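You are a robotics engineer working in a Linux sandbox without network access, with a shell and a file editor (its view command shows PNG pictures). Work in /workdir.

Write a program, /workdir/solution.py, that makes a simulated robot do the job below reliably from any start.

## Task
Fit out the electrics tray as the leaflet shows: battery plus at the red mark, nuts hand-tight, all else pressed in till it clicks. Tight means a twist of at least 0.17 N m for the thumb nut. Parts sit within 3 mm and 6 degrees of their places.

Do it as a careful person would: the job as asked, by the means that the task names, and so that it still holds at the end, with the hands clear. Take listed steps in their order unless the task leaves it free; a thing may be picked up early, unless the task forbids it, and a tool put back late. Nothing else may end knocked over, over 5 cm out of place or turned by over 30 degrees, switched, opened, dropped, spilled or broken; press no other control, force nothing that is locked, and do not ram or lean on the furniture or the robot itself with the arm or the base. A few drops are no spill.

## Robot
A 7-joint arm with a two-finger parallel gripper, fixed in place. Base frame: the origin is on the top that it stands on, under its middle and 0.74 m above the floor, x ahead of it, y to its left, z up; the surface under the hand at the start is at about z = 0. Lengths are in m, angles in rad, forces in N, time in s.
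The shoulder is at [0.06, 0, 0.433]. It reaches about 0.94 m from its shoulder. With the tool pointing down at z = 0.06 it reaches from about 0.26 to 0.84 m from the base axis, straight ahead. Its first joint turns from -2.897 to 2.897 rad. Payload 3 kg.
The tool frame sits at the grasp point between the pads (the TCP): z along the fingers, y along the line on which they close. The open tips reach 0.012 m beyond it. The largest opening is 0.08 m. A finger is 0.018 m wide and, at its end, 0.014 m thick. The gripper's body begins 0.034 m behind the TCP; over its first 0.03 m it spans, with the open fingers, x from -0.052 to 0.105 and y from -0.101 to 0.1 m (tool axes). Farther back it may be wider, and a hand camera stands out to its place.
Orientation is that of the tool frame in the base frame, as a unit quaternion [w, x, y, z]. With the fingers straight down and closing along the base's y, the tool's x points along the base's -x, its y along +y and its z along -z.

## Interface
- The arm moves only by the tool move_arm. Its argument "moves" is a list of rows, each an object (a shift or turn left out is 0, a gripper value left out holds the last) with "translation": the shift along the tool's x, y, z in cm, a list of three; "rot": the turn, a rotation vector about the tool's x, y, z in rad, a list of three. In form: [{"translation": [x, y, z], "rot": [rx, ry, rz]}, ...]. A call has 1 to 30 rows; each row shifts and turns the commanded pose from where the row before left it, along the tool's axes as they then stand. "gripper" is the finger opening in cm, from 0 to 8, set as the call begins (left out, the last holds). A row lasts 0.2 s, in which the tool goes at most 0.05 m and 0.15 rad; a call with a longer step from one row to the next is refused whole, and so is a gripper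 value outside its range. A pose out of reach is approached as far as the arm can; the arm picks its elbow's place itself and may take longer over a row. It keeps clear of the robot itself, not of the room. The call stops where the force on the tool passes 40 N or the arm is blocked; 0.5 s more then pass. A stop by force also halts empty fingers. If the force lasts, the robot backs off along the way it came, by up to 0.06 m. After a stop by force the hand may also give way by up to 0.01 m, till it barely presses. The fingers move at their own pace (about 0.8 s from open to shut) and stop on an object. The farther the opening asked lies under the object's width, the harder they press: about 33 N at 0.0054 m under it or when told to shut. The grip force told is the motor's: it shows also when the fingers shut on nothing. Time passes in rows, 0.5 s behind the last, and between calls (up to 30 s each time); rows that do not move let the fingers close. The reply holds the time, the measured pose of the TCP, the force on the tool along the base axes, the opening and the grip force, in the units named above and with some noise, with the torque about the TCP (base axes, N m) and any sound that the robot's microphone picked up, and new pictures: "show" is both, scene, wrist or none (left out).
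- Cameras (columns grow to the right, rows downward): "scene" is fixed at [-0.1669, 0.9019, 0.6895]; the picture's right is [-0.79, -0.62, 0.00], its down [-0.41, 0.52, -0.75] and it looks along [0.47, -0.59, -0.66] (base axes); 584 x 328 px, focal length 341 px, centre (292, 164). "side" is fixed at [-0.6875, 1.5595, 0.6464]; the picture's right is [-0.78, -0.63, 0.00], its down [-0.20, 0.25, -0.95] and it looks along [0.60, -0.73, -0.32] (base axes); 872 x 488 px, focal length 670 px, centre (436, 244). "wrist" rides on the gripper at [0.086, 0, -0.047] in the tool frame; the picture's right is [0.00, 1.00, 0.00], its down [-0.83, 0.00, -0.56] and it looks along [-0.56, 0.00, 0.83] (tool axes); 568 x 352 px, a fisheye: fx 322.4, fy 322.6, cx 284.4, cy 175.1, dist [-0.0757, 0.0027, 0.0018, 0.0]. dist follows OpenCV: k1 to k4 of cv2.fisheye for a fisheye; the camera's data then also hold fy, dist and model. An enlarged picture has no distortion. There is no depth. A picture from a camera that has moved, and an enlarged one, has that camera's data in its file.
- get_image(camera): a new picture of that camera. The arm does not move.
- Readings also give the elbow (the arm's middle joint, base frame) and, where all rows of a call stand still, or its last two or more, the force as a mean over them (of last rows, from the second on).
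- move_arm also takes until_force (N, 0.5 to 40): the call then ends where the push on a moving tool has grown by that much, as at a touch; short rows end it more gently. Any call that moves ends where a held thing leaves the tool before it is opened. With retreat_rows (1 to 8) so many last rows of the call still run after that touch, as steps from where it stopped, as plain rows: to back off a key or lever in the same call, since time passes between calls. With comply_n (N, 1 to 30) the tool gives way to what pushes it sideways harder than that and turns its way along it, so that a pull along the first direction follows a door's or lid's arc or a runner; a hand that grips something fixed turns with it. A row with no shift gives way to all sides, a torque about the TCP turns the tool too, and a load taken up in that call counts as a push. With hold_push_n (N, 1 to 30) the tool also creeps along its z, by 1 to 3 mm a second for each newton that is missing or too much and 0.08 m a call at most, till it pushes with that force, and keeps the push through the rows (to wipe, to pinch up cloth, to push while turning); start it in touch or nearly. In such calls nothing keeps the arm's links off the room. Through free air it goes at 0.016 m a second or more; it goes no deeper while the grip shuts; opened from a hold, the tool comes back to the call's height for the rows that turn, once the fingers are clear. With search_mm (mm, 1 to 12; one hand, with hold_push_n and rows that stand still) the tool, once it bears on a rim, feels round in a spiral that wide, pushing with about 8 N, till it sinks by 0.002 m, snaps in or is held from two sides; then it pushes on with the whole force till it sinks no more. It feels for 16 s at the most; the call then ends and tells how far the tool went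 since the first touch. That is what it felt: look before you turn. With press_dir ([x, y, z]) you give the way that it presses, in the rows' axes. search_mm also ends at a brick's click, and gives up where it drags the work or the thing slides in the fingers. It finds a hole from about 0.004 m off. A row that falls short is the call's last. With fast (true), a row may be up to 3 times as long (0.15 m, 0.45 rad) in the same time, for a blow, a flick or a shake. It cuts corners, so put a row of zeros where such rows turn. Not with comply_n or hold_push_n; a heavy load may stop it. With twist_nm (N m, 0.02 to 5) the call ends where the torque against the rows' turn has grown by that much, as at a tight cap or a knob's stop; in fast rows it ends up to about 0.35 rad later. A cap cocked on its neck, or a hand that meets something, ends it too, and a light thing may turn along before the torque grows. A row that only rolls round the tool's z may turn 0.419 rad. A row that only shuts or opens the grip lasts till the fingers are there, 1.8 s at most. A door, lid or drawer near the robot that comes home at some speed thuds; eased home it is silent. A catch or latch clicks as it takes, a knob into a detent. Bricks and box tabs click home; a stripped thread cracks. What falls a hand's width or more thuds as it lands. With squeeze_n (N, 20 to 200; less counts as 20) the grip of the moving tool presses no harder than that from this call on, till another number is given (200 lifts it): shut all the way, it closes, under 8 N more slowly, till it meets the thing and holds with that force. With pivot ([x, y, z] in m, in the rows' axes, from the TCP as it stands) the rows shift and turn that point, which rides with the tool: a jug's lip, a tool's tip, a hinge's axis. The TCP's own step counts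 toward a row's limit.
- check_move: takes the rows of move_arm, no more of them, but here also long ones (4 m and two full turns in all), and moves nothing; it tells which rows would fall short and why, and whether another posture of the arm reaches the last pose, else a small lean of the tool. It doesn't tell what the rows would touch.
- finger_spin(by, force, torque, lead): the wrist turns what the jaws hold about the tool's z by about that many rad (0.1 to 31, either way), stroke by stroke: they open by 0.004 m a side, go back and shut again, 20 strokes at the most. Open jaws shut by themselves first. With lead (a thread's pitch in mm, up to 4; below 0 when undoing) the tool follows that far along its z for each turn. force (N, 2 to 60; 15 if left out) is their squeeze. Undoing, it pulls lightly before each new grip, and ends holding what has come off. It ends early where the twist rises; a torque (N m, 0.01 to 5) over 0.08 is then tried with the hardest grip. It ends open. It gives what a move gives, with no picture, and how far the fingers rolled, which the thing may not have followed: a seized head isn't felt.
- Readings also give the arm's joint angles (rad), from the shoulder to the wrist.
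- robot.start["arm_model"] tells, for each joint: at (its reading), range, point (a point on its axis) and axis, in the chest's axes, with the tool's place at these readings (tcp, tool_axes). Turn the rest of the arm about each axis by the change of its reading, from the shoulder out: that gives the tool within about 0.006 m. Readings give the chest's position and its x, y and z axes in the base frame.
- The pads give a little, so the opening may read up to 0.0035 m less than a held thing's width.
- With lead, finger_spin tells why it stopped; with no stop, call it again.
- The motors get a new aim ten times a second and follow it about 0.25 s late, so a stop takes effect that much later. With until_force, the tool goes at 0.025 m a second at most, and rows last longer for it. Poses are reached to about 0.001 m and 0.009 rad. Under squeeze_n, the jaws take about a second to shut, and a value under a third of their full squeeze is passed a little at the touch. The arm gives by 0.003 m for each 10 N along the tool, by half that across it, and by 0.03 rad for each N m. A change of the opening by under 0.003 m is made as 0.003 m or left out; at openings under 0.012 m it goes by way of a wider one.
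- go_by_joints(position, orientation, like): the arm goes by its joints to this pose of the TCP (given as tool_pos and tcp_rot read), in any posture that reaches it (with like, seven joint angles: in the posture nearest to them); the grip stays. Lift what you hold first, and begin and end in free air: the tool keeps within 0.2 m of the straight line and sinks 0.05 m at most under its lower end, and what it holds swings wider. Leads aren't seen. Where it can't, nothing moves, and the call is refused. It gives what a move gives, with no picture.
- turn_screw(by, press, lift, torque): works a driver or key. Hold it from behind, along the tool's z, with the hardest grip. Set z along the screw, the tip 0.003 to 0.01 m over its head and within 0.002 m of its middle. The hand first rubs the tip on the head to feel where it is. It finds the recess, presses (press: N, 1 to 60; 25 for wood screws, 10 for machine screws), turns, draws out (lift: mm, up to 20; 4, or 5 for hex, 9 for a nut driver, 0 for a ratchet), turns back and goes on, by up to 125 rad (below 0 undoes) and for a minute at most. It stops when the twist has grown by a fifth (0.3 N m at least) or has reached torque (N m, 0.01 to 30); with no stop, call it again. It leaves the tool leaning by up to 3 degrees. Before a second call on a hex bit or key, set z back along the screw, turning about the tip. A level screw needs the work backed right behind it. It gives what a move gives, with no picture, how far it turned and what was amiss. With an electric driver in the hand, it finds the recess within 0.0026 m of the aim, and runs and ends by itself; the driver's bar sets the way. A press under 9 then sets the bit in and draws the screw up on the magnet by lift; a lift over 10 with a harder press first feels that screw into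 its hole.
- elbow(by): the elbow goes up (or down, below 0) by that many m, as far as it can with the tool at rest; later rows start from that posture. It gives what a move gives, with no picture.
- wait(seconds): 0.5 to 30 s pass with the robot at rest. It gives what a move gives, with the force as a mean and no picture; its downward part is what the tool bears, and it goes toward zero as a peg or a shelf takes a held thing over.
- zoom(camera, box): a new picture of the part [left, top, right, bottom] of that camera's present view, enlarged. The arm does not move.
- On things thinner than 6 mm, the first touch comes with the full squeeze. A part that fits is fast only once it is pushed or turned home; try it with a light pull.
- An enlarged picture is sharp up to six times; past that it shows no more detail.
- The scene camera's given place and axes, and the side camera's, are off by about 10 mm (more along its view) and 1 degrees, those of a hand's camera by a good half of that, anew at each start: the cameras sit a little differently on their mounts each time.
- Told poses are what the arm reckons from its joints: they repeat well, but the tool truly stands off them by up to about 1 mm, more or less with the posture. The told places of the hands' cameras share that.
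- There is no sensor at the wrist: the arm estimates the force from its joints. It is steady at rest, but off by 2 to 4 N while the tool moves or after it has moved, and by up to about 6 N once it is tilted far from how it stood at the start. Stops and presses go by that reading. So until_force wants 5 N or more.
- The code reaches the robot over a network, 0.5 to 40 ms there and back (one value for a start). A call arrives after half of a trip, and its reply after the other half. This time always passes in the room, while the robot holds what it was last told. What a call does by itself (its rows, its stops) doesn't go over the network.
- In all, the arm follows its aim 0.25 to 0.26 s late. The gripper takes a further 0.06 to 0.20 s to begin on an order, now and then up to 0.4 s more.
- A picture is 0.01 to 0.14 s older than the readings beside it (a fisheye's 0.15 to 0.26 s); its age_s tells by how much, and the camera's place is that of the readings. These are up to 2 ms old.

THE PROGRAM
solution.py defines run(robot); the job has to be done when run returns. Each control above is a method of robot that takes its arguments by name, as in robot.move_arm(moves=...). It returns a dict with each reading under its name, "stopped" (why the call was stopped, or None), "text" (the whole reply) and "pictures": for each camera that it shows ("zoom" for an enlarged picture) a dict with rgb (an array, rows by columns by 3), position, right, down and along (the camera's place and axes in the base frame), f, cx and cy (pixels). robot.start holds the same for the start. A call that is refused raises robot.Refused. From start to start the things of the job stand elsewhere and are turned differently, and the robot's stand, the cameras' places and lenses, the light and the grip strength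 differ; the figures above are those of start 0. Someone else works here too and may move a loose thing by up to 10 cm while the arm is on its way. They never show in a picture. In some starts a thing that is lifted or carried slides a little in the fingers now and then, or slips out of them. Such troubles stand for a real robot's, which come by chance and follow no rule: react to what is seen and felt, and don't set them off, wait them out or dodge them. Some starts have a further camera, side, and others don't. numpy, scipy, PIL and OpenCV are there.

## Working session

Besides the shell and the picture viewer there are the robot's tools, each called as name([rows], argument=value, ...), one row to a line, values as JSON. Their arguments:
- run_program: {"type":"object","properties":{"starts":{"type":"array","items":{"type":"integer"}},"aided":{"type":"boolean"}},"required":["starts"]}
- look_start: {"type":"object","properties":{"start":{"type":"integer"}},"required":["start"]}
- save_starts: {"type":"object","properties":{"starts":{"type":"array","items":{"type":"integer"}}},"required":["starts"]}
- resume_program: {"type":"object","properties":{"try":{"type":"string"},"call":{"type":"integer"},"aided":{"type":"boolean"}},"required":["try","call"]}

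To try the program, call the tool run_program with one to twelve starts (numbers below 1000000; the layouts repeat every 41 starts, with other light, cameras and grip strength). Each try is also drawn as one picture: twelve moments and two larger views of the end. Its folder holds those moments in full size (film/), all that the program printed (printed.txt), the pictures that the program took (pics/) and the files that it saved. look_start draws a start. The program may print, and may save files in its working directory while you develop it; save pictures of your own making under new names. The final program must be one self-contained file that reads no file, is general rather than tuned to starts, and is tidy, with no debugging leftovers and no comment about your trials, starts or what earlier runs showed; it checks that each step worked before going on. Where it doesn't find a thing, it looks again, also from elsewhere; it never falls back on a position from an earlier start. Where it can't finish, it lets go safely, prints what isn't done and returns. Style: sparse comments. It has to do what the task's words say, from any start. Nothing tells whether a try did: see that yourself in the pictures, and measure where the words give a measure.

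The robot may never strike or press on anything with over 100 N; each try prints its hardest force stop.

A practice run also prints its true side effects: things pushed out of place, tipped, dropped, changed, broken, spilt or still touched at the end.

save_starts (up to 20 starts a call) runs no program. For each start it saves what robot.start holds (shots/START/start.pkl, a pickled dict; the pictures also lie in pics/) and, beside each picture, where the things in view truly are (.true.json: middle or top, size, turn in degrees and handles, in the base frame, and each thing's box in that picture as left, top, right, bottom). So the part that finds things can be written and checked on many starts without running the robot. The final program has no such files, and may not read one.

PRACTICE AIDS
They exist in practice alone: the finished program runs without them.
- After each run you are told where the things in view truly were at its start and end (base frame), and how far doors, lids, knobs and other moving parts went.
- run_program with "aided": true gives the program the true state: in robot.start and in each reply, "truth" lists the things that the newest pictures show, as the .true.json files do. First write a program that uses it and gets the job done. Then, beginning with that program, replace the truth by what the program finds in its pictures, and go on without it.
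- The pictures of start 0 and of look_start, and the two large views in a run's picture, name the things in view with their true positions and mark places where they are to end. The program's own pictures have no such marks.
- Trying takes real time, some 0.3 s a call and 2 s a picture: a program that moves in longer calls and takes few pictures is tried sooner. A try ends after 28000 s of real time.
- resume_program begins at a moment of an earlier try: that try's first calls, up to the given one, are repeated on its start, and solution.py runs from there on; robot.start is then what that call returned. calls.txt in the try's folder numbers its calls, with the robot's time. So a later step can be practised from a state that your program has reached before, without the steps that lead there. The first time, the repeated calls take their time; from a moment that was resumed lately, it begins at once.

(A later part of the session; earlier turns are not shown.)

```bash
cd /workdir; cat src/80_fitter.py
```

```text
# ---------------------------------------------------------------- handling the parts

TIGHT = 0.17
NUT_HOME = 114.0
DITHER = [(0, 0), (0, 0), (1.3, 0), (-1.3, 0), (0, 1.2), (0, -1.2), (2.4, 0), (-2.4, 0)]


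def flush(kind, G, width):
    """The grip once the closing fingers have turned the part onto a pair of faces about this far apart."""
    held = inv(G)
    R = held[:3, :3]
    faces = np.r_[R.T, -R.T]
    if kind.round:
        faces = np.array([R[:, 2], -R[:, 2], unit(EYE[1] - R[:, 2] * R[1, 2])])
    face = min(faces, key=lambda n: angle_between(n, EYE[1]) + min(abs(np.ptp(kind.span(n @ R)) - width - 1.3) / 12, 0.5))
    held = moved(held, np.r_[0, 0, 0, unit(np.cross(face, EYE[1])) * angle_between(face, EYE[1])], kind.centre)
    reach = carry(held, kind.corners)[:, 1]
    return inv(shifted(held, -EYE[1] * (reach.max() + reach.min()) / 2))


def breadth(part):
    by_blades = part.kind in FUSES.values() and carry(inv(part.G), part.kind.corners[:8])[:, 2].min() > TIP - 1.2
    return np.ptp((BLADES if by_blades and abs(part.G[1, 1]) > 0.9 else part.kind).span(part.G[:3, 1]))


def upright(T, foot):
    return pose(foot, rot(2, np.arctan2(T[1, 0], T[0, 0])))


class Handler(Lookout):
    """Picks parts up, sets them down and pushes them."""

    def __init__(self, robot):
        super().__init__(robot)
        self.held = None

    def opening(self, P, width, way, obstacles):
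        """How far to open the fingers round a part: as wide as the room beside it bears."""
        least = passage(P[None], width, way, obstacles)[0]
        for spare in (6, 4.5, 3.2, 2.2, 1.5):
            if passage(P[None], width, way, obstacles, spare=spare)[0] <= max(least + 0.1, tightness(spare)):
                break
        return min(width + 2 * spare, 80)

    def hover(self, P, way=UP, height=HOVER, extra=0.0):
        """Goes to where the tool can come straight down on P from, or up to extra higher."""
        self.shun(P)
        A = shifted(P, way * height)
        for more in (extra, extra / 2, 0) if extra else [0]:
            L = shifted(A, UP * more)
            q = self.posture(P, [A, L], self.fixed)[0]
            if q is not None and (not more or min(self.gaps(q[None])) > 6):
                break
        else:
            raise Trouble('a place is out of reach')
        if norm(L[:3, 3] - self.arm.T[:3, 3]) > 25 or abs(q - self.arm.q).max() > 0.3:
            self.travel(L, q)
        elif not self.arm.line(L, 10):
            raise Trouble('the arm was stopped on its way')
        self.failed = self.failed[:-1]

    def descend(self, P, way=UP, gap=4.0, past=0.0):
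        """Comes down on P, the last part slowly; returns how far it is left short."""
        self.inspected = None
        aim = self.arm.approach(P, way, gap)
        if aim is not None:
            self.arm.feel(shifted(aim, -way * past), 5.5, 1.3)
        return (self.arm.T[:3, 3] - P[:3, 3]) @ way

    def withdraw(self, way=UP, far=HOVER):
        """Backs off in a straight line, short of the robot's stand and the leaflet."""
        T = shifted(self.arm.T, np.outer(np.linspace(0, far, 12), way))
        room = clearance(fingers(0, self.arm.width) + HAND + self.load, T, self.scenery).min(1)
        self.arm.line(T[np.cumprod(room > min(room[0], 4) - 1).sum() - 1], 8)

    def retarget(self, plan):
        """The pinch on the part as it is seen from over it, or None if it has to be planned anew."""
        part, kind = plan.part, plan.part.kind
        before, tight = part.T, self.arm.width - plan.width < 8
        view = self.glance(part, carry(self.arm.T, 1.15 * self.seams().p) if tight else ())
        if not self.sighted(part, [view]):
            return None
        if kind.round:
            turn = spin(np.cross(before[:3, 2], part.T[:3, 2]))
            part.T = kind.placed(turn @ before[:3, :3], kind.middle(part.T))
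        P = part.T @ plan.G
        planned, now = passage(np.array([plan.P, P]), plan.width, plan.way, self.around(part))
        if now > planned + 2.5:
            if difference(kind, part.T, before) < 0.5:
                self.shun(plan.P)
            return None
        return shifted(P, -P[:3, 1] * self.play(view)) if tight else P

    def pick(self, plan):
        part, kind, arm = plan.part, plan.part.kind, self.arm
        arm.grip(self.opening(plan.P, plan.width, plan.way, self.around(part)))
        self.hover(plan.P, plan.way, extra=0.7 * kind.radius)
        P = self.retarget(plan)
        if P is None:
            return False
        self.shun(P)
        part.sure = False
        arm.line(shifted(P, plan.way * HOVER), 10)
        depth = carry(part.T, kind.corners)[:, 2].max() - fingers(arm.width, arm.width).at(P).corners()[:, 2].min()
        short = self.descend(P, plan.way, np.clip(depth + 1, 4, 14))
        if short > 2.5:
            self.withdraw(plan.way, HOVER - min(short, 20))
            raise Trouble('the fingers met something beside the ' + kind.name)
        if arm.stopped:
            arm.nudge(UP * 0.4)
        opening, G = arm.width, inv(part.T) @ arm.T
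        arm.grip(0)
        if arm.stopped:
            arm.nudge(UP * 0.8)
            arm.grip(0)
        part.G = flush(kind, G, arm.width)
        if not -4.2 < arm.width - breadth(part) < 2 + 4 * (not plan.flush) or arm.width < 0.9:
            arm.grip(opening)
            self.withdraw(plan.way)
            raise Trouble('the fingers missed the ' + kind.name)
        if part.seat:
            part.seat.part, part.seat.clicked, part.seat = None, False, None
        self.held, self.load, part.T, part.mirages = part, kind.boxes.at(inv(part.G)), None, Boxes()
        arm.feel(shifted(arm.goal, plan.way * 12), 9 + 5 * (kind is BATTERY), 2.5)
        self.withdraw(plan.way, HOVER - 8)
        self.check_hold()
        if arm.stopped and arm.T[2, 3] < P[2, 3] + 10:
            self.release(arm.T @ inv(part.G), False)
            raise Trouble('the %s is stuck' % kind.name)
        self.failed = self.failed[:-1]
        return True

    def check_hold(self):
        part = self.held
        if self.arm.width < 0.9 or 'left the tool' in self.arm.text:
            part.last = part.kind.middle(self.arm.T @ inv(part.G))
            self.held, self.load, part.moves, part.parks = None, Boxes(), 0, 0
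            raise Trouble('the %s slipped from the fingers' % part.kind.name)
        if self.arm.width < breadth(part) - 6:
            part.G = flush(part.kind, part.G, self.arm.width)

    def look_at_load(self, points=(), loose=False):
        """Finds the grip on the held part; if it shows badly, also from higher up, before another background."""
        part, kind, grips = self.held, self.held.kind, []
        for attempt in range(2):
            if attempt:
                self.withdraw(far=20)
            self.check_hold()
            corners = carry(self.arm.T @ inv(part.G), kind.centre + (kind.corners - kind.centre) * 1.3)
            view = self.look(np.r_[corners, np.reshape(points, (-1, 3))], 0.28 + kind.radius / 600)
            grips.append(self.in_hand(view, part, loose))
            if grips[0][1] > (1.12 if kind in FUSES.values() else 0.9):
                break
        part.G = max(grips, key=lambda grip: grip[1])[0]
        self.load = kind.boxes.at(inv(part.G))
        return view

    def release(self, T, sure=True):
        part, arm = self.held, self.arm
        arm.grip(self.opening(arm.T, breadth(part), UP, self.around(part)))
        self.held, self.load, part.T = None, Boxes(), T
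        self.note(part, T, sure)
        self.withdraw(far=HOVER + 0.5 * part.kind.radius)

    def set_down(self, end, seat):
        part, arm = self.held, self.arm
        T = self.free_spot(part, end, breadth(part), arm.T[:3, 3], seat)
        self.hover(T @ part.G, height=20)
        self.look_at_load(T[:3, 3] + CORNERS * (20, 20, 0))
        P = T @ part.G
        level = clearance(fingers(arm.width, arm.width + 12) + HAND, P, GROUND).min() > -0.8
        if not level:
            P = pose(P[:3, 3], arm.T[:3, :3])
            P = shifted(P, UP * (part.kind.lowest(T) - part.kind.lowest(P @ inv(part.G))))
        arm.line(shifted(P, UP * 20), 10)
        arm.feel(shifted(P, UP * 4), 7, 4)
        arm.feel(shifted(P, -UP * 2.5), 5.5, 1.3)
        self.check_hold()
        short = arm.T[2, 3] - P[2, 3]
        arm.line(shifted(arm.T, UP * 0.3))
        part.moves += 1
        self.release(pose((arm.T @ inv(part.G))[:3, 3] * (1, 1, 0) + UP * T[2, 3], T[:3, :3]),
                     level and short < 2.5 and level_with(part.kind, T)[1] < 0.05)

    def push(self, plan):
        part, arm = plan.part, self.arm
        arm.grip(0)
        self.hover(plan.P, plan.way)
        self.shun(plan.P)
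        part.sure = False
        if self.descend(plan.P, plan.way, 10) > 2.5:
            self.withdraw(plan.way, 20)
            raise Trouble('the fingers met something beside the ' + part.kind.name)
        if arm.stopped:
            arm.nudge(UP * 0.6)
        start, along = arm.T[:3, 3], unit(plan.push)
        arm.feel(shifted(arm.goal, plan.push), 10, 3)
        self.note(part, shifted(part.T, along * max(norm(arm.T[:3, 3] - start) - 2.5, 0)), False)
        arm.nudge(-along * 3)
        self.withdraw(plan.way if passage(arm.T[None], 0, UP, self.around(part), spare=0)[0] > 3 else UP)

    def slide(self, plan):
        part, arm = plan.part, self.arm
        arm.grip(plan.width)
        self.hover(plan.P, plan.way)
        self.look(part.kind.middle(part.T) + CORNERS * (30, 30, 10))
        self.shun(plan.P)
        part.sure = False
        if self.descend(plan.P, plan.way, 4, 3) > 2.5:
            self.withdraw(plan.way, 20)
            raise Trouble('the fingers met something beside the ' + part.kind.name)
        start = arm.T
        arm.rub(plan.path)
        self.note(part, shifted(arm.T @ inv(start) @ part.T, UP * (start[2, 3] - arm.T[2, 3])), False)
        self.withdraw(plan.way if passage(arm.T[None], plan.width, UP, self.around(part), spare=0)[0] > 3 else UP)


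class Fitter(Handler):
    """Fills the seats."""

    def __init__(self, robot):
        super().__init__(robot)
        self.steps, self.wanted, self.tight = leaflet(), self.parts[0], False

    def align_seat(self, seat, view):
        """A cap's seat goes with the battery."""
        battery = self.parts[0]
        patch = Patch(view, seat.T[:3, 3], 90, 'grey', 0.3, self.boxes(battery) + self.load.at(self.arm.T), 'red')
        T = fit(BATTERY.shape, [patch], battery.T, [0.8, 0.8, 0.3, 1e-5, 1e-5, 0.01], (2, 1.5, 1, 0.7))
        seat.T[:2, 3] = carry(T, [(-40 if seat.kind is RED_CAP else 40, -9, 0)])[0, :2]

    def line_up(self, end, goal, loose=False):
        """Looks at the held part over its goal; returns the tool's end pose, or None if the grip does not allow it."""
        part = self.held
        room, height = self.goal_costs(part, goal, part.G[None])[2], goal.entry + 12 - end[2, 3]
        planned = room((end @ part.centred)[None], breadth(part))[0]
        self.hover(end @ part.G, height=height)
        mouth = goal.T[:3, 3] * (1, 1, 0) + UP * goal.entry
        view = self.look_at_load(mouth + CORNERS * (part.kind.radius + 20) * (1, 1, 0), loose)
        if part.kind in (RED_CAP, BLACK_CAP):
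            self.align_seat(goal, view)
            end[:2, 3] = goal.T[:2, 3]
        for lift in (0, 0.7, 1.4) if isinstance(goal, Slot) else [0]:
            if room(shifted(end @ part.centred, UP * lift)[None], breadth(part))[0] < min(planned + 2.5, 16):
                P = shifted(end @ part.G, UP * lift)
                self.arm.line(shifted(P, UP * (height - lift)), 10)
                return P
        return None

    def park(self, end, slot):
        """Stands the held fuse in a slot; tells whether that worked."""
        part, P = self.held, self.line_up(end, slot)
        if P is None:
            return False
        self.descend(P, gap=max(slot.entry + 0.5 - end[2, 3], 1))
        self.check_hold()
        if (self.arm.T @ inv(part.G))[2, 3] > slot.entry - 1.5:
            self.withdraw(far=10)
            self.shun(P)
            return False
        part.moves, part.parks = part.moves + 1, part.parks + 1
        self.release(upright(end, slot.T[:3, 3]), False)
        return True

    def drive(self, P, seat):
        """Pushes the held part into its seat; returns how far it is left short."""
        arm, depth = self.arm, seat.entry - seat.T[2, 3]
        aim = arm.approach(P, UP, depth + 1)
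        self.check_hold()
        if aim is not None and not seat.clicks:
            arm.feel(shifted(aim, -UP * 3), 7 + 4 * (seat.kind is BATTERY), 2)
        elif aim is not None and arm.feel(shifted(aim, UP * min(6, depth)), 9, 2) < 3:
            self.check_hold()
            arm.line(shifted(aim, -UP * 8), 1.2, until_force=16)
            if arm.clicked and arm.T[2, 3] > P[2, 3]:
                arm.line(shifted(aim, -UP * 8), 1.2, until_force=11)
            elif not arm.clicked and arm.T[2, 3] < P[2, 3] + 6 and seat.kind not in FUSES.values():
                arm.line(shifted(aim, -UP * 12), 1.2, until_force=31)
        return arm.T[2, 3] - P[2, 3]

    def grope(self, P, seat):
        """Feels round for the seat with the held part; returns how far it is left short."""
        arm, level = self.arm, self.arm.T[2, 3]
        arm.line(arm.T, hold_push_n=10, search_mm=3, press_dir=(-arm.T[2, :3]).tolist())
        if seat.clicks and not arm.clicked and arm.T[2, 3] < level - 2:
            arm.line(shifted(arm.T, UP * (P[2, 3] - 8 - arm.T[2, 3])), 1.2, until_force=16)
        return arm.T[2, 3] - P[2, 3]

    def insert(self, end, seat):
        """Puts the held part into its seat; tells whether that worked."""
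        part, kind, arm = self.held, self.held.kind, self.arm
        depth, bottomed = seat.entry - seat.T[2, 3], 0
        arm.sounds.clear()
        for attempt, offset in enumerate(DITHER):
            P = self.line_up(end, seat, attempt > 0)
            if P is None:
                return False
            short = self.drive(shifted(P, unit(P[:3, :2].T * (1, 1, 0)).T @ offset), seat)
            if short > 2 and not arm.clicked and attempt % 2 and kind not in FUSES.values():
                short = self.grope(P, seat)
            self.check_hold()
            bottomed += abs(short) < 1.2
            upended = (kind is NUT and short < -2.2) or (kind is COVER and short > 15 and attempt > 2)
            if arm.clicked or bottomed > 2 or (short < 2 and not upended and (kind is COVER or not seat.clicks)):
                arm.line(shifted(arm.T, UP * 0.3))
                seat.clicked, seat.tries = arm.clicked, 0
                self.release(upright(end, (arm.T @ inv(part.G))[:3, 3] * (1, 1, 0) + UP * seat.T[2, 3]))
                self.sighted(part)
                return True
            self.withdraw(far=max(depth + 12 - short, 8))
            if upended:
                part.G = kind.flip @ part.G
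                return False
            if short < -2.5:
                part.G = shifted(part.G, UP * short)
            elif short > depth + 2.5 and attempt == 1 and kind not in (COVER, *FUSES.values()):
                part.G = shifted(part.G, UP * (short - depth))
        self.shun(P)
        return False

    def pry(self, trapped):
        """Stands a fuse up in its pocket with the blades of the one that is held."""
        arm, part = self.arm, self.held
        for attempt in range(4):
            self.inspect(trapped)
            if not trapped.trapped or (attempt and self.make_way(trapped)):
                return
            lever = Lever(part.kind, trapped)
            plan = self.ending(part, breadth(part), lever)
            P = self.line_up(plan.end.copy(), lever) if plan.goal is lever else None
            if P is None:
                return
            trapped.sure = False
            if self.descend(P, gap=5) < 1.5:
                start = arm.goal
                for offset in lever.arc():
                    arm.line(shifted(start, offset), 1.5, until_force=20)
            self.withdraw()
            self.check_hold()

    def helper_for(self, trapped):
        """The fuse that is handiest to pry with."""
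        def effort(part):
            fitted = any(seat.takes(part.T) for seat in self.steps[0] if seat.kind is part.kind)
            cost = self.pinch(part, part.T, None, goals=[Lever(part.kind, trapped)]).cost
            if cost == np.inf:
                cost = 8 + min(self.pinch(part, part.T, None, skew=False).cost, 30) + 4 * (part.T[2, 2] < 0.6)
            return cost - 4 * (part.moves > 0) + 20 * fitted + 3 * part.setbacks

        spare = [part for part in self.parts if part.kind in FUSES.values() and part.T is not None and not part.trapped]
        if not spare:
            raise Trouble('there is nothing to pry the %s up with' % trapped.kind.name)
        return min(spare, key=effort)

    def deliver(self, seat, plan=None):
        """Takes the held part towards the seat, or else sets it down."""
        part = self.held
        for attempt in range(4):
            plan = plan or self.ending(part, breadth(part), seat if attempt < 3 else None)
            if plan.cost == np.inf:
                raise Trouble('there is no way to put down the ' + part.kind.name)
            if not plan.goal:
                return self.set_down(plan.end, seat)
            if isinstance(plan.goal, Lever):
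                return self.pry(plan.goal.trapped)
            if (self.insert if plan.goal is seat else self.park)(plan.end.copy(), plan.goal):
                return
            plan = None

    def upright_over(self, point, width, part):
        """The easiest pose of the tool, fingers down, at a point."""
        P = pose(point, tool(around(24)))
        costs = 0.15 * norm(P[:, :3, 0] - self.arm.T[:3, 0]) + passage(P, width, UP, self.around(part), spare=0)
        best, _ = cheapest(costs, [lambda i: self.strain(P[i])])
        if best is None:
            raise Trouble('there is no room over the ' + part.kind.name)
        return P[best]

    def press(self, part, seat):
        """Presses a part home with shut fingers; tells whether it went all the way."""
        arm, kind = self.arm, part.kind
        top = seat.T[:3, 3] + UP * (kind.top + TIP)
        raised = max(carry(part.T, kind.corners)[:, 2].max() + TIP - top[2], 0)
        P = self.upright_over(top, 0, part)
        arm.grip(0)
        self.hover(P, height=raised + 15)
        arm.sounds.clear()
        aim = arm.approach(P, UP, raised + 2)
        for force in (20, 32) if seat.clicks else [12]:
            if aim is not None and not arm.clicked:
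                arm.line(shifted(aim, -UP * 13), 1.2, until_force=force)
        short = arm.T[2, 3] - top[2]
        seat.clicked |= arm.clicked
        self.withdraw(far=HOVER + 0.5 * kind.radius)
        self.inspected = None
        part.T = upright(part.T, seat.T[:3, 3] + UP * short * (short > 1.5 and not arm.clicked))
        self.sighted(part)
        return abs(short) < 1.5

    def screw(self, seat):
        """Turns a nut some way down its stud, with the fingers above the battery's posts; tells whether it is tight."""
        part, arm = seat.part, self.arm
        P = self.upright_over(seat.T[:3, 3] * (1, 1, 0) + UP * (max(part.T[2, 3] + 6.5, 124) + TIP), 33, part)
        arm.grip(34)
        self.hover(P, height=18)
        self.look(seat.T[:3, 3] + CORNERS * (45, 45, 0))
        if self.descend(P, gap=9) > 2:
            self.withdraw(far=15)
            raise Trouble('the fingers met something beside a nut')
        rolled, hard = arm.twirl(np.clip(2 * PI * (part.T[2, 3] - NUT_HOME) + 6, 6, 15))
        part.T = upright(part.T, np.r_[seat.T[:2, 3], max(part.T[2, 3] - rolled / 2 / PI, NUT_HOME)])
        tight = part.T[2, 3] < NUT_HOME + 0.5 and (arm.twist() > TIGHT or hard)
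        self.withdraw()
        return tight

    def tighten(self, seats):
        """Turns the nuts by turns, so that the bar stays level, till each is tight beside the other."""
        firm = []
        for seat in seats * 10:
            try:
                if self.screw(seat):
                    firm.append(seat)
            except Trouble as trouble:
                print('Setback:', trouble)
                self.recover()
            if len(firm) > 2 and set(firm[1:]) == set(seats):
                self.tight = True
                return
        raise Trouble('the nuts did not come tight')

    def finish(self, part, seat):
        """Sees to a part that has entered its seat. One that does not click is taken out again, twice at the most."""
        seat.tries += 1
        home = seat.has(part.T) and (seat.clicked or not seat.clicks)
        if not home and part.kind is not NUT:
            home = self.press(part, seat) or seat.clicked
        if home and seat.clicks and not seat.clicked and seat.doubts < 2:
            seat.tries, seat.doubts = 3, seat.doubts + 1
        elif home and part.sure and seat.has(part.T):
            part.seat, seat.part, self.failed = seat, part, self.failed[:0]
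            self.tight &= part.kind not in (BAR, NUT)
            if part.kind in FUSES.values():
                part.T = seat.T

    def advance(self, seat):
        """Takes one step towards filling the seat."""
        self.slots = {}
        if self.held:
            return self.deliver(next((s for s in [seat] + self.steps[0] if s.kind is self.held.kind and not s.part), None))
        for part in self.parts:
            if part.T is None and part.last is not None:
                return self.hunt(part)
        part = min((p for p in self.parts if p.kind is seat.kind and not p.seat), key=lambda p: p.remoteness(seat))
        self.wanted = part
        if part.T is None:
            return self.hunt(part)
        if not part.sure:
            return self.inspect(part)
        if seat.takes(part.T) and seat.tries < 3:
            return self.finish(part, seat)
        seat.clicked = False
        undone = [s for seats in itertools.takewhile(lambda seats: seat not in seats, self.steps) for s in seats if not s.part]
        if undone and part.moves:
            return self.fill(undone[0])
        self.act(*self.plan_for(part, None if undone else seat))

    def plan_for(self, part, seat):
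        """The next step for a part, and the seat that whatever is picked up in it is bound for."""
        plan = None
        if part.trapped and self.pinch(part, part.T, seat).cost > 20:
            plan = self.make_way(part)
            if not plan:
                helper = self.helper_for(part)
                part, seat = helper, Lever(helper.kind, part)
        plan = plan or self.next_step(part, seat)
        if plan.cost == np.inf and part.setbacks > 1:
            plan = self.clearing(part)
        if plan.cost == np.inf:
            part.sure = False
            raise Trouble('there is no way to take hold of the ' + part.kind.name)
        return plan, seat if plan.part is part else None

    def act(self, plan, seat):
        if not plan.part.sure or (not hasattr(plan, 'G') and plan.part is not self.inspected):
            self.inspect(plan.part)
        elif plan.path is not None:
            self.slide(plan)
        elif plan.push is not None:
            self.push(plan)
        elif self.pick(plan):
            if not plan.flush:
                self.look_at_load(loose=True)
            self.deliver(seat, plan if plan.flush else None)

    def fill(self, seat):
        setbacks = 0
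        for _ in range(30):
            if seat.part or setbacks > 5:
                break
            try:
                self.advance(seat)
            except (Trouble, self.robot.Refused) as trouble:
                print('Setback:', trouble)
                setbacks += 1
                self.wanted.setbacks += 1
                self.recover()

    def recover(self):
        if self.held:
            try:
                self.check_hold()
            except Trouble:
                pass
        if min(self.gaps(self.arm.q[None])) < 6:
            self.withdraw(far=20)

    def review(self, seats):
        """Looks over filled seats; one whose part is not in it counts as empty again."""
        centre, views = np.mean([seat.T[:3, 3] for seat in seats], 0), []
        corners = np.concatenate([seat.kind.boxes.at(seat.T).corners() for seat in seats])
        points = corners + 20 * np.sign(corners - centre)
        for bearing in (-PI / 2, 0, PI):
            if len(views) < 2:
                views += self.look_from(bearing, centre, 130 + np.ptp(points[:, 0]) * 0.6, points, 0.4)
        self.inspected = None
        for seat in seats:
            part, T = seat.part, seat.part.T
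            if not (self.sighted(part, views, [0] if part.kind is COVER else [0, 3.2]) and seat.has(part.T)):
                self.inspect(part)
            if part.T is None or not seat.has(part.T):
                part.seat, seat.part, seat.tries = None, None, 0
            else:
                part.T = T

    def prepare(self):
        self.find_tray()
        self.loose = ANYWHERE
        self.take_stock(self.calibrate())
        self.loose = Boxes()
        if any(part.T is None for part in self.parts):
            self.survey_anew()

    def complete(self, seats, review):
        for attempt in range(3):
            trapped = [part.kind for part in self.parts if part.trapped]
            for seat in sorted(seats, key=lambda seat: seat.kind not in trapped):
                self.fill(seat)
            nuts = [seat for seat in seats if seat.kind is NUT and seat.part]
            if len(nuts) == 2 and not self.tight:
                self.tighten(nuts)
            if review and attempt < 2 and all(seat.part for seat in seats):
                self.review(seats)
            if all(seat.part for seat in seats):
                return
        raise Trouble('a step could not be finished')

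    def retire(self):
        """Lays down what is still held and takes the hand clear."""
        for _ in range(3):
            try:
                if self.held:
                    self.deliver(None)
                self.travel(*self.viewpoint(TRAY_MIDDLE, 400, self.bearings()[0], 0.45, PI))
                return
            except (Trouble, self.robot.Refused):
                self.recover()
        if self.held:
            self.arm.feel(shifted(self.arm.T, -UP * self.arm.T[2, 3]), 6, 3)
            self.release(self.arm.T @ inv(self.held.G), False)

    def work(self):
        self.prepare()
        for seats in self.steps:
            self.complete(seats, seats is self.steps[0])
        self.complete([seat for seats in self.steps[1:] for seat in seats if seat.clicks], True)
```

```bash
cd /workdir; cat src/45_parts.py src/47_search.py; sed -n 1,80p src/40_bench.py
```

```text
# ---------------------------------------------------------------- the parts

def fuse_shape(shape):
    shape.box(4.55, 19.05, (6.8, 18.5))
    for y in (-4.7, 4.7):
        shape.box(1, 5.3, (-0.25, 6.8), 0, y, toned=False, weight=1.5)
    return shape


def relay_shape(shape):
    shape.box(30, 24, (11, 38), fillet=0.6)
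    for x, y in grid((-8, 8), (-7, 7)):
        shape.box(6.3, 0.8, (0, 11), x, y, toned=False, weight=0.7)
    return shape.strokes((-9, 0, 38), (9, 0, 38), EYE[1], UP, 8, 45)


def flasher_shape(shape):
    shape.turned([(28.2, 11), (28.2, 40), (24.2, 42)])
    for x, y in grid((-5.3, 5.3), (-7, 7)):
        shape.box(6, 0.8, (0, 11), x, y, toned=False)
    return shape


def regulator_shape(shape):
    shape.box(22, 22, (0, 14), fillet=0.6).box(41.5, 41.5, (14, 26.6), toned=False, faces=False)
    for x in steps(20, 6.65):
        first, inner = len(shape.p), abs(x) < 19
        shape.box(2.1, 41.5, (26.6, 37.8), x, toned=False, weight=0.35 if inner else 0.8, faces=False)
        shape.kind[first:] = shape.MARK if inner else shape.CREASE
    return shape


def ignition_shape(shape):
    return shape.box(51.8, 22.2, (14, 54), fillet=1.5).box(30, 14, (0, 14), toned=False, fillet=0.6)


def battery_shape(shape):
    shape.box(113, 38, (0, 85), fillet=1.5)
    for x in (-40, 40):
        shape.ring(16, 85.5, x, -9, weight=2).turned([(8, 85.5), (8, 93)], x, -9)
    shape.face(rot(2, around(6))[:, :, 0] * 6.2 + (-40, -9, 85.5), UP, 2000, False)
    return shape


def bar_shape(shape):
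    shape.box(158, 14, (0, 4)).box(48, 14, (4, 12))
    for x, (z, facing) in itertools.product((-70, 70), ((0, -1), (4, 1))):
        shape.ring(7.5, z, x, 0, facing, weight=2)
    return shape


def nut_shape(shape):
    return shape.turned([(21, 0), (21, 3), (24.5, 3), (24.5, 15)]).ring(7, 15).ring(7, 0, facing=-1)


def cap_shape(shape):
    shape.circle(7.8, 10, 0, 0, (1, 0), (1, 0), shape.MARK, False)
    return shape.turned([(15.6, 0), (15.6, 13.7), (13.6, 15)]).ring(9, 0, facing=-1, weight=2)


def cover_shape(shape):
    return shape.box(132, 34, (0, 22.6))


def sphere_points(n):
    z, a = 1 - (2 * np.arange(n) + 1) / n, np.arange(n) * PI * (3 - np.sqrt(5))
    return rot(2, a) @ rot(1, np.arccos(z))


class Kind:
    """A sort of part. Its fold tells how many turns about its z axis look alike; 0 is round."""

    def __init__(self, name, colour, build, boxes, fold=2, sides=(0, PI / 2), accent='grey'):
        self.name, self.colour, self.accent, self.boxes, self.fold = name, colour, accent, boxes, fold
        self.corners = boxes.corners()
        self.centre = boxes.T[0, :3, 3]
        self.core = boxes.h[0]
        self.round = len(boxes.h) >= 4
        if self.round:
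            self.core = self.core[[0, 0, 2]]
            rings = boxes.T[::4, 2, 3, None] + np.outer(boxes.h[::4, 2], (-1, 1))
            self.corners = np.concatenate([rot(2, around(24))[:, :, 0] * r + UP * z
                                           for r, zs in zip(boxes.h[::4, 0], rings) for z in zs])
        self.top = self.centre[2] + self.core[2]
        self.flip = pose(2 * self.centre, rot(0, PI))
        self.radius = norm(self.corners - self.centre).max()
        self.slack = np.clip(self.radius / 8, 2, 4)
        girth = 0.8 * np.sort(boxes.h[0])[1]
        self.shape = build(Shape(np.clip(self.radius / 9, 2, 4), girth))
        self.rough = build(Shape(np.clip(self.radius / 3.2, 4, 12), girth))
        self.rests = np.array([EYE, rot(0, PI)] + [rot(0, PI / 2) @ rot(2, side) for side in sides])
        turns = around(4 * int(1.2 * self.radius / self.slack + 1))
        self.rolls = turns[:len(turns) // fold if fold else 1]
        self.resting = np.concatenate([rot(2, self.rolls if i < 2 else turns) @ R for i, R in enumerate(self.rests)])
        self.heights = -self.lowest(self.placed(self.resting, np.zeros(3)))

    def leaning(self):
        rolls = around(24)[:24 // self.fold if self.fold else 1]
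        return (sphere_points(150)[:, None] @ rot(2, rolls)).reshape(-1, 3, 3)

    def placed(self, R, middle):
        return pose(middle - R @ self.centre, R)

    def middle(self, T):
        return carry(T, [self.centre])[..., 0, :]

    def span(self, line):
        """The part's ends along a line in its frame; the bar is spanned lengthwise at its block."""
        reach = self.corners[:8 if self is BAR and abs(line[0]) > 0.9 else None] @ line
        return np.array([reach.min(), reach.max()])

    def lowest(self, T):
        return carry(T, self.corners)[..., 2].min(-1)


FUSE_BOXES = Boxes.block(5, 19, (7, 19)) + Boxes.block(1, 15, (0, 7))
FUSES = {amps: Kind('%d A fuse' % amps, colour, fuse_shape, FUSE_BOXES)
         for amps, colour in ((5, 'orange'), (10, 'red'), (15, 'blue'), (20, 'yellow'), (30, 'green'))}
BLADES = Kind('blades', 'grey', fuse_shape, Boxes.block(4.6, 14.7, (0, 7)))
RELAY = Kind('relay', 'black', relay_shape, Boxes.block(30, 24, (11, 38)) + Boxes.block(23, 1, (0, 11), 0, -7)
             + Boxes.block(23, 1, (0, 11), 0, 7))
FLASHER = Kind('flasher', 'orange', flasher_shape, Boxes.drum(28, (11, 42)) + Boxes.drum(19, (0, 11)),
               sides=around(8)[:4])
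REGULATOR = Kind('regulator', 'grey', regulator_shape, Boxes.block(42, 42, (14, 38)) + Boxes.block(22, 22, (0, 14)))
IGNITION = Kind('ignition unit', 'blue', ignition_shape, Boxes.block(52, 22, (14, 54)) + Boxes.block(30, 14, (0, 14)))
BATTERY = Kind('battery', 'grey', battery_shape, Boxes.block(113, 38, (0, 85)) + Boxes.block(8, 8, (85, 94), -40, -9)
               + Boxes.block(8, 8, (85, 94), 40, -9), 1, around(4), 'red')
BAR = Kind('bar', 'brass', bar_shape, Boxes.block(48, 14, (0, 12)) + Boxes.block(158, 14, (0, 4)), sides=[0])
NUT = Kind('thumb nut', 'brass', nut_shape, Boxes.drum(24.5, (3, 15)) + Boxes.drum(21, (0, 3)), 0, [0])
RED_CAP, BLACK_CAP = (Kind(name + ' cap', colour, cap_shape, Boxes.drum(16, (0, 15)), 0, [0])
                      for name, colour in (('red', 'red'), ('black', 'black')))
COVER = Kind('fuse cover', 'grey', cover_shape, Boxes.block(132, 34, (0, 23)), sides=[0])


# ---------------------------------------------------------------- finding parts in pictures

TABLE = (-530, 530, -260, 232)
PRINTED = sum([Boxes.block(w + 3, d + 3, (24, 26), x, y) for x, y, w, d in LABELS], Boxes())


class Find:
    """A pose of a part, and how well the pictures bear it out."""

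    def __init__(self, kind, T, patches, resting):
        self.kind, self.T, self.resting = kind, T, resting
        good, due = support(kind.shape, patches, T)
        if kind in FUSES.values() and off_colour(kind.shape, patches, T, kind.colour):
            good /= 2
        self.share = good / max(due, 0.25 * kind.radius * len(patches), 3 * kind.radius)
        self.hidden = due < 4 * kind.radius
        sunk = -min(clearance(kind.boxes, T, NESTS)[0, 0], clearance(kind.boxes, T, GROUND).min())
        afloat = clearance(kind.boxes, T, GROUND + patches[0].blockers).min()
        self.score = ((good - 0.45 * due + 0.03 * due * resting * (1 + 0.7 * T[2, 2])) / kind.radius
                      - max(sunk - 1.5, 0) - np.clip(0.3 * (afloat - 1.5), 0, 1.2))


def ground_level(points, things=Boxes()):
    """The height of the floor, or of a broad and level thing on it, under each point."""
    broad = (things.T[:, 2, 2] > 0.99) & (things.h.min(1) > 11) & (things.h[:, 0] > 50) & (things.T[:, 2, 3] < 80)
    floors = GROUND + Boxes(things.T[broad], things.h[broad])
    inside = (abs(floors.local(points)) <= floors.h)[..., :2].all(-1)
    return (inside * (floors.T[:, 2, 3] + floors.h[:, 2])).max(-1)


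def level_with(kind, T):
    """T turned onto the nearest face that the part can rest on, and the angle that this takes."""
    ups = kind.rests[:, 2]
    if kind.round:
        ups = np.array([UP, -UP, unit(T[2, :3] * (1, 1, 0))])
    else:
        ups = np.r_[ups, -ups]
    up = T[:3, :3] @ ups[(ups @ T[2, :3]).argmax()]
    angle = angle_between(up, UP)
    return moved(T, np.r_[0, 0, 0, unit(np.cross(up, UP)) * angle], kind.centre), angle


def refine(kind, patches, T, resting, reach=None, rise=0.5):
    reach = reach or 1.2 * kind.slack
    turn = reach / kind.radius
    spread = [reach, reach, rise, 1e-5, 1e-5, turn] if resting else [reach] * 3 + [2 * turn] * 3
    for reaches in ((reach, 0.7 * reach), (max(0.45 * reach, 1), 0.9, 0.7)):
        T = fit(kind.shape, patches, T, spread, reaches, kind.centre)
    return Find(kind, T, patches, resting)


def settle(kind, patches, T, reach=None):
    """The best pose near T: free, or at rest on a face."""
    free = refine(kind, patches, T, False, reach)
    flat, angle = level_with(kind, free.T)
    if angle > 0.2:
        return free
    low, level = kind.lowest(flat), ground_level(kind.middle(flat), patches[0].blockers)
    flat = shifted(flat, UP * (level - low) * (abs(level - low) < 2.5))
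    return max(free, refine(kind, patches, flat, True, 1.5), key=lambda find: find.score)


def patches_round(kind, views, centre, radius, blockers):
    probes = centre + grid((-1, 1), (-1, 1), [0]) * min(radius, 15)
    blockers = blockers.near(centre, radius + 90)
    views = [view for view in views if view.holds(view.project(probes)).sum() > 2]
    return [Patch(view, centre, radius + 6, kind.colour, 0.3 + kind.radius / 250, blockers, kind.accent) for view in views]


def colour_votes(kind, views, points, ignored):
    """How much of the part's colour the views show round each point."""
    total, count = np.zeros(points.shape[:-1]), np.zeros(points.shape[:-1])
    for view in views:
        k = min(1, norm(view.middle - view.eye) / view.f)
        uv = view.project(points)
        if not view.holds(uv).any():
            continue
        small = cv2.resize(view.rgb, None, fx=k, fy=k, interpolation=cv2.INTER_AREA) * view.gains
        valid = cv2.resize(view.valid, small.shape[1::-1], interpolation=cv2.INTER_NEAREST)
        for corners in carry(inv(view.T), (ignored + view.blockers).corners()).reshape(-1, 8, 3):
            if corners[:, 2].min() > 5:
                cv2.fillConvexPoly(valid, cv2.convexHull((view.pixel(corners) * k).astype(np.int32)), 0)
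        maps = np.dstack([belief(tone(small, kind.colour.replace('black', 'grey'))) * valid, valid]).astype(np.float32)
        maps = cv2.GaussianBlur(maps, (0, 0), 0.45 * np.sort(kind.boxes.h[0])[1])
        votes = np.array([sample(maps, layer) for layer in (uv + 0.5) * k - 0.5]) * view.holds(uv)[..., None]
        total += votes[..., 0]
        count += votes[..., 1]
    return total / (count + 0.25)


def best_few(kind, patches, rotations, middles, count):
    """The best-supported combinations of a rotation and a place for the part's middle."""
    centre = middles.mean(0)
    poses = kind.placed(rotations[0], centre + rotations[1][:, None] * UP)
    scores = sum(patch.sweep(kind.rough, poses, middles - centre, kind.slack) for patch in patches)
    where, tops = scores.argmax(1), scores.max(1)
    poses = shifted(poses, middles[where] - centre)
    probes = carry(poses, [kind.centre - UP * kind.radius, kind.centre + UP * kind.radius])
    across = poses[:, :3, 0] * (kind.fold > 0)
    chosen = []
    while len(chosen) < count and tops.max() > 0:
        i = tops.argmax()
        chosen.append(poses[i])
        aligned = across @ across[i] if kind.fold == 1 else abs(across @ across[i])
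        tops[(norm(probes - probes[i]).max(1) < 0.55 * kind.radius) & (aligned >= 0.85 * aligned[i])] = 0
    return chosen


def best_of(kind, finds, known):
    finds = [find for find in finds if find and clearance(kind.boxes, find.T, known).min() > -3]
    return max(finds, key=lambda find: find.score, default=None)


def search_among(kind, views, places, middles, known, sure=0.75):
    """The best pose of a part that rests on one of the places or leans with its middle at one of the middles."""
    centre = places.mean(0) + UP * kind.heights.mean()
    patches = patches_round(kind, views, centre, norm(places - places.mean(0)).max() + kind.radius, FITTINGS + known)
    if not patches:
        return None
    finds = [refine(kind, patches, T, True) for lift in ((0, 6.5) if kind is BAR else (0,))
             for T in best_few(kind, patches, (kind.resting, kind.heights), places + UP * lift, 4)]
    best = best_of(kind, finds, known)
    best = best and best_of(kind, [best, settle(kind, patches, best.T)], known)
    if not best or best.share < sure:
        rotations = kind.leaning()
        leaning = best_few(kind, patches, (rotations, np.zeros(len(rotations))), middles, 5)
        best = best_of(kind, [best] + [settle(kind, patches, T) for T in leaning], known)
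    return best


def floor_of(region, step, things=Boxes()):
    X, Y = np.meshgrid(np.arange(*region[:2], step), np.arange(*region[2:], step))
    return np.dstack([X, Y, ground_level(np.dstack([X, Y, 0 * X]), things)])


def search_near(kind, views, centre, reach, known, sure=0.75):
    offsets = steps(reach, kind.slack)
    places = centre + grid(offsets, offsets, [0])
    places[:, 2] = ground_level(places, known)
    return search_among(kind, views, places, centre + grid(*[steps(1, 1) * 1.5 * kind.slack] * 3), known, sure)


def search_by_colour(kind, views, region, known):
    floor = floor_of(region, kind.slack, known)
    levels = np.arange(kind.heights.min(), kind.heights.max() + 8, 1.5 * kind.slack)
    ignored = known + (Boxes(GROUND.T[2], GROUND.h[2] + (0, 0, 14)) if kind.colour not in HUES else PRINTED)
    votes = colour_votes(kind, views, floor + UP * levels[:, None, None, None], ignored)
    peaks = votes.max(0)
    count, labels = cv2.connectedComponents((peaks > 0.3).astype(np.uint8))
    best = None
    for mask in sorted((labels == i for i in range(1, count)), key=lambda mask: -np.sort(peaks[mask])[-12:].sum())[:6]:
        mask = mask & (peaks > 0.6 * peaks[mask].max())
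        places = floor[cv2.dilate(mask.astype(np.uint8), np.ones((3, 3), np.uint8)) > 0]
        k, n = np.unravel_index(np.argsort(-votes[:, mask].ravel())[:60], (len(levels), mask.sum()))
        best = best_of(kind, [best, search_among(kind, views, places, floor[mask][n] + UP * levels[k, None], known)], known)
        if best and best.share > 0.8:
            break
    return best


def search_by_outline(kind, views, region, known):
    """Tries resting poses all over the region, whatever the colours."""
    floor = floor_of(region, 1.3 * kind.slack, known)
    tops = []
    for strip in np.array_split(floor, floor.shape[0] // 28 + 1):
        for tile in np.array_split(strip, floor.shape[1] // 28 + 1, 1):
            places = tile.reshape(-1, 3)
            places = places[known.distance(places + UP * kind.heights.min()).min(1) > kind.core.min()]
            centre = tile.mean((0, 1))
            patches = patches_round(kind, views, centre, np.ptp(tile[..., :2], axis=(0, 1)).max() * 0.7 + kind.radius, Boxes())
            if len(places) and patches:
                poses = kind.placed(kind.resting, centre + kind.heights[:, None] * UP)
                scores = sum(patch.sweep(kind.rough, poses, places - centre, kind.slack) for patch in patches)
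                i, j = np.unravel_index(scores.argmax(), scores.shape)
                tops.append((scores[i, j] / np.sqrt(len(patches)), kind.middle(poses[i]) + places[j] - centre))
    tops.sort(key=lambda top: -top[0])
    return best_of(kind, [search_near(kind, views, middle, 2 * kind.slack, known) for _, middle in tops[:4]], known)


def search(kind, views, region, known):
    """The best pose of a part of this kind in the region, or None."""
    best = search_by_colour(kind, views, region, known)
    if not best or best.share < 0.62:
        best = best_of(kind, [best, search_by_outline(kind, views, region, known)], known)
    return best
# ---------------------------------------------------------------- the bench

BOARD_TOP, PLATE_TOP = 9.0, 25.0
FUSE_SOCKETS = [(-108 + 20 * i, -48, 12.1, 26.1, 35) for i in range(6)]
SOCKETS = FUSE_SOCKETS + [(-100, 4, 37.2, 31.2, 40.6), (-35, 4, 37.2, 31.2, 40.6),
                          (95, -40, 29.1, 29.1, 37), (95, 58, 37.1, 21.1, 37)]
ROUND_SOCKET = (30, 4, 36, 40.5)
STUDS = [(-115, 67), (25, 67)]
STUD_TOP = 131.0
LABELS = [(x, -77, 16.5, 12.6) for x, *_ in FUSE_SOCKETS] + [(-120, 42, 22.4, 22.4)]
HOLDERS = ([(180 + 31 * i, -10, 13.8, 28, 18.2) for i in range(6)]
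           + [(190, 50, 39.8, 33.8, 22.7), (255, 50, 39.8, 33.8, 22.7), (205, 115, 39.8, 23.8, 17), (300, 115, 32, 32, 17)])
ROUND_HOLDER = (320, 50, 38, 22.7)
RESTS = [(x, 40, 5.7, 30, 15.5) for x in (-310, -220)]
POCKETS = ([(*holder[:4], BOARD_TOP) for holder in HOLDERS[6:]] + [(*socket[:4], PLATE_TOP) for socket in SOCKETS[6:]]
           + [(*ROUND_HOLDER[:3], 0, BOARD_TOP), (*ROUND_SOCKET[:3], 0, PLATE_TOP)])
RAIL = (0, 156, 719.5, 7.7, 19.4)


def walls(x, y, w, d, top, foot, thick=3.0):
    boxes = Boxes()
    for s in (-0.5, 0.5):
        boxes += Boxes.block(thick, d, (foot, top), x + s * (w - thick), y)
        boxes += Boxes.block(w, thick, (foot, top), x, y + s * (d - thick))
    return boxes


def round_wall(x, y, d, top, foot):
    R = rot(2, around(12))
    return Boxes(pose(R[:, :, 0] * (d / 2 - 1.5) + (x, y, (top + foot) / 2), R), [(1.5, d / 7.5, (top - foot) / 2)] * 12)


GROUND = (Boxes.span((-570, 600), (-355, 445), (-40, 0))
          + Boxes.span((-360, 360), (-110, 160), (-5, BOARD_TOP))
          + Boxes.block(290, 200, (0, 18)) + Boxes.block(280, 190, (0, PLATE_TOP)))
NESTS = sum([walls(*s, PLATE_TOP) for s in SOCKETS] + [walls(*h, BOARD_TOP) for h in HOLDERS]
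            + [Boxes.block(6, 30, (PLATE_TOP, 33), -58 + s, -48) for s in (-61, 61)]
            + [Boxes.block(w, d, (0, top), x, y) for x, y, w, d, top in RESTS + [RAIL]],
            walls(-45, 58, 122, 47, 49, PLATE_TOP)
            + round_wall(*ROUND_SOCKET, PLATE_TOP) + round_wall(*ROUND_HOLDER, BOARD_TOP))
FITTINGS = sum([Boxes.block(6, 6, (PLATE_TOP, STUD_TOP), *s) for s in STUDS], NESTS)
ROOM = Boxes.span((-900, 900), (440, 600), (0, 1500)) + Boxes.span((600, 1100), (-360, 440), (0, 130))
LEAN = rot(0, -0.524)
LEAFLET = Boxes.span((-213, 213), (0, 60), (-4, 310)).at(pose(R=LEAN))
LEAFLET_ANYWHERE = Boxes.span((-350, 350), (-55, 60), (-4, 320)).at(pose((0, 229, 0), LEAN))
STAND = (Boxes.span((-260, 148), (-135, 220), (66, 102)) + Boxes.drum(220, (98, 250), 40, 0)
         + Boxes.drum(170, (250, 520), 60, 0) + Boxes.block(90, 90, (66, 1200), -170, 170))


def tray_shape(step):
    shape = Shape(step)
    for x, y, w, d, top in SOCKETS:
        shape.box(w, d, (PLATE_TOP, top), x, y)
    x, y, d, top = ROUND_SOCKET
    shape.turned([(d, PLATE_TOP), (d, top)], x, y)
    for x, y, w, d in LABELS:
        shape.patch(w, d, (x, y, PLATE_TOP))
    return shape


def bench_shape():
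    shape = tray_shape(6).box(719.5, 269.3, (0, BOARD_TOP), 0, 25.2, toned=False)
    for x, y, w, d, top in HOLDERS[:-1] + RESTS + [RAIL, (0, 0, 289.7, 199.7, 17.9)]:
        shape.box(w, d, (BOARD_TOP, top), x, y, toned=False)
    return shape


TRAY, ROUGH_TRAY, BENCH = tray_shape(4), tray_shape(9), bench_shape()
TRAY_MIDDLE = np.array([-10, -10, 30.0])
TRAY_CORNERS = np.array(list(itertools.product((-140, 130), (-95, 80), [30.0])))


def white_balance(views):
    bare = np.r_[grid(range(20, 66, 4), range(-85, -35, 4), [PLATE_TOP]), grid(range(60, 130, 4), range(-10, 20, 4), [PLATE_TOP])]
    grey = np.median([np.median(sample(view.rgb, view.project(bare)[:, None])[:, 0], 0) for view in views], 0)
    return (grey[1] / grey).astype(np.float32)


def tray_candidates(view, count=2):
    """Likely poses of the tray in a view from high above, best first."""
```

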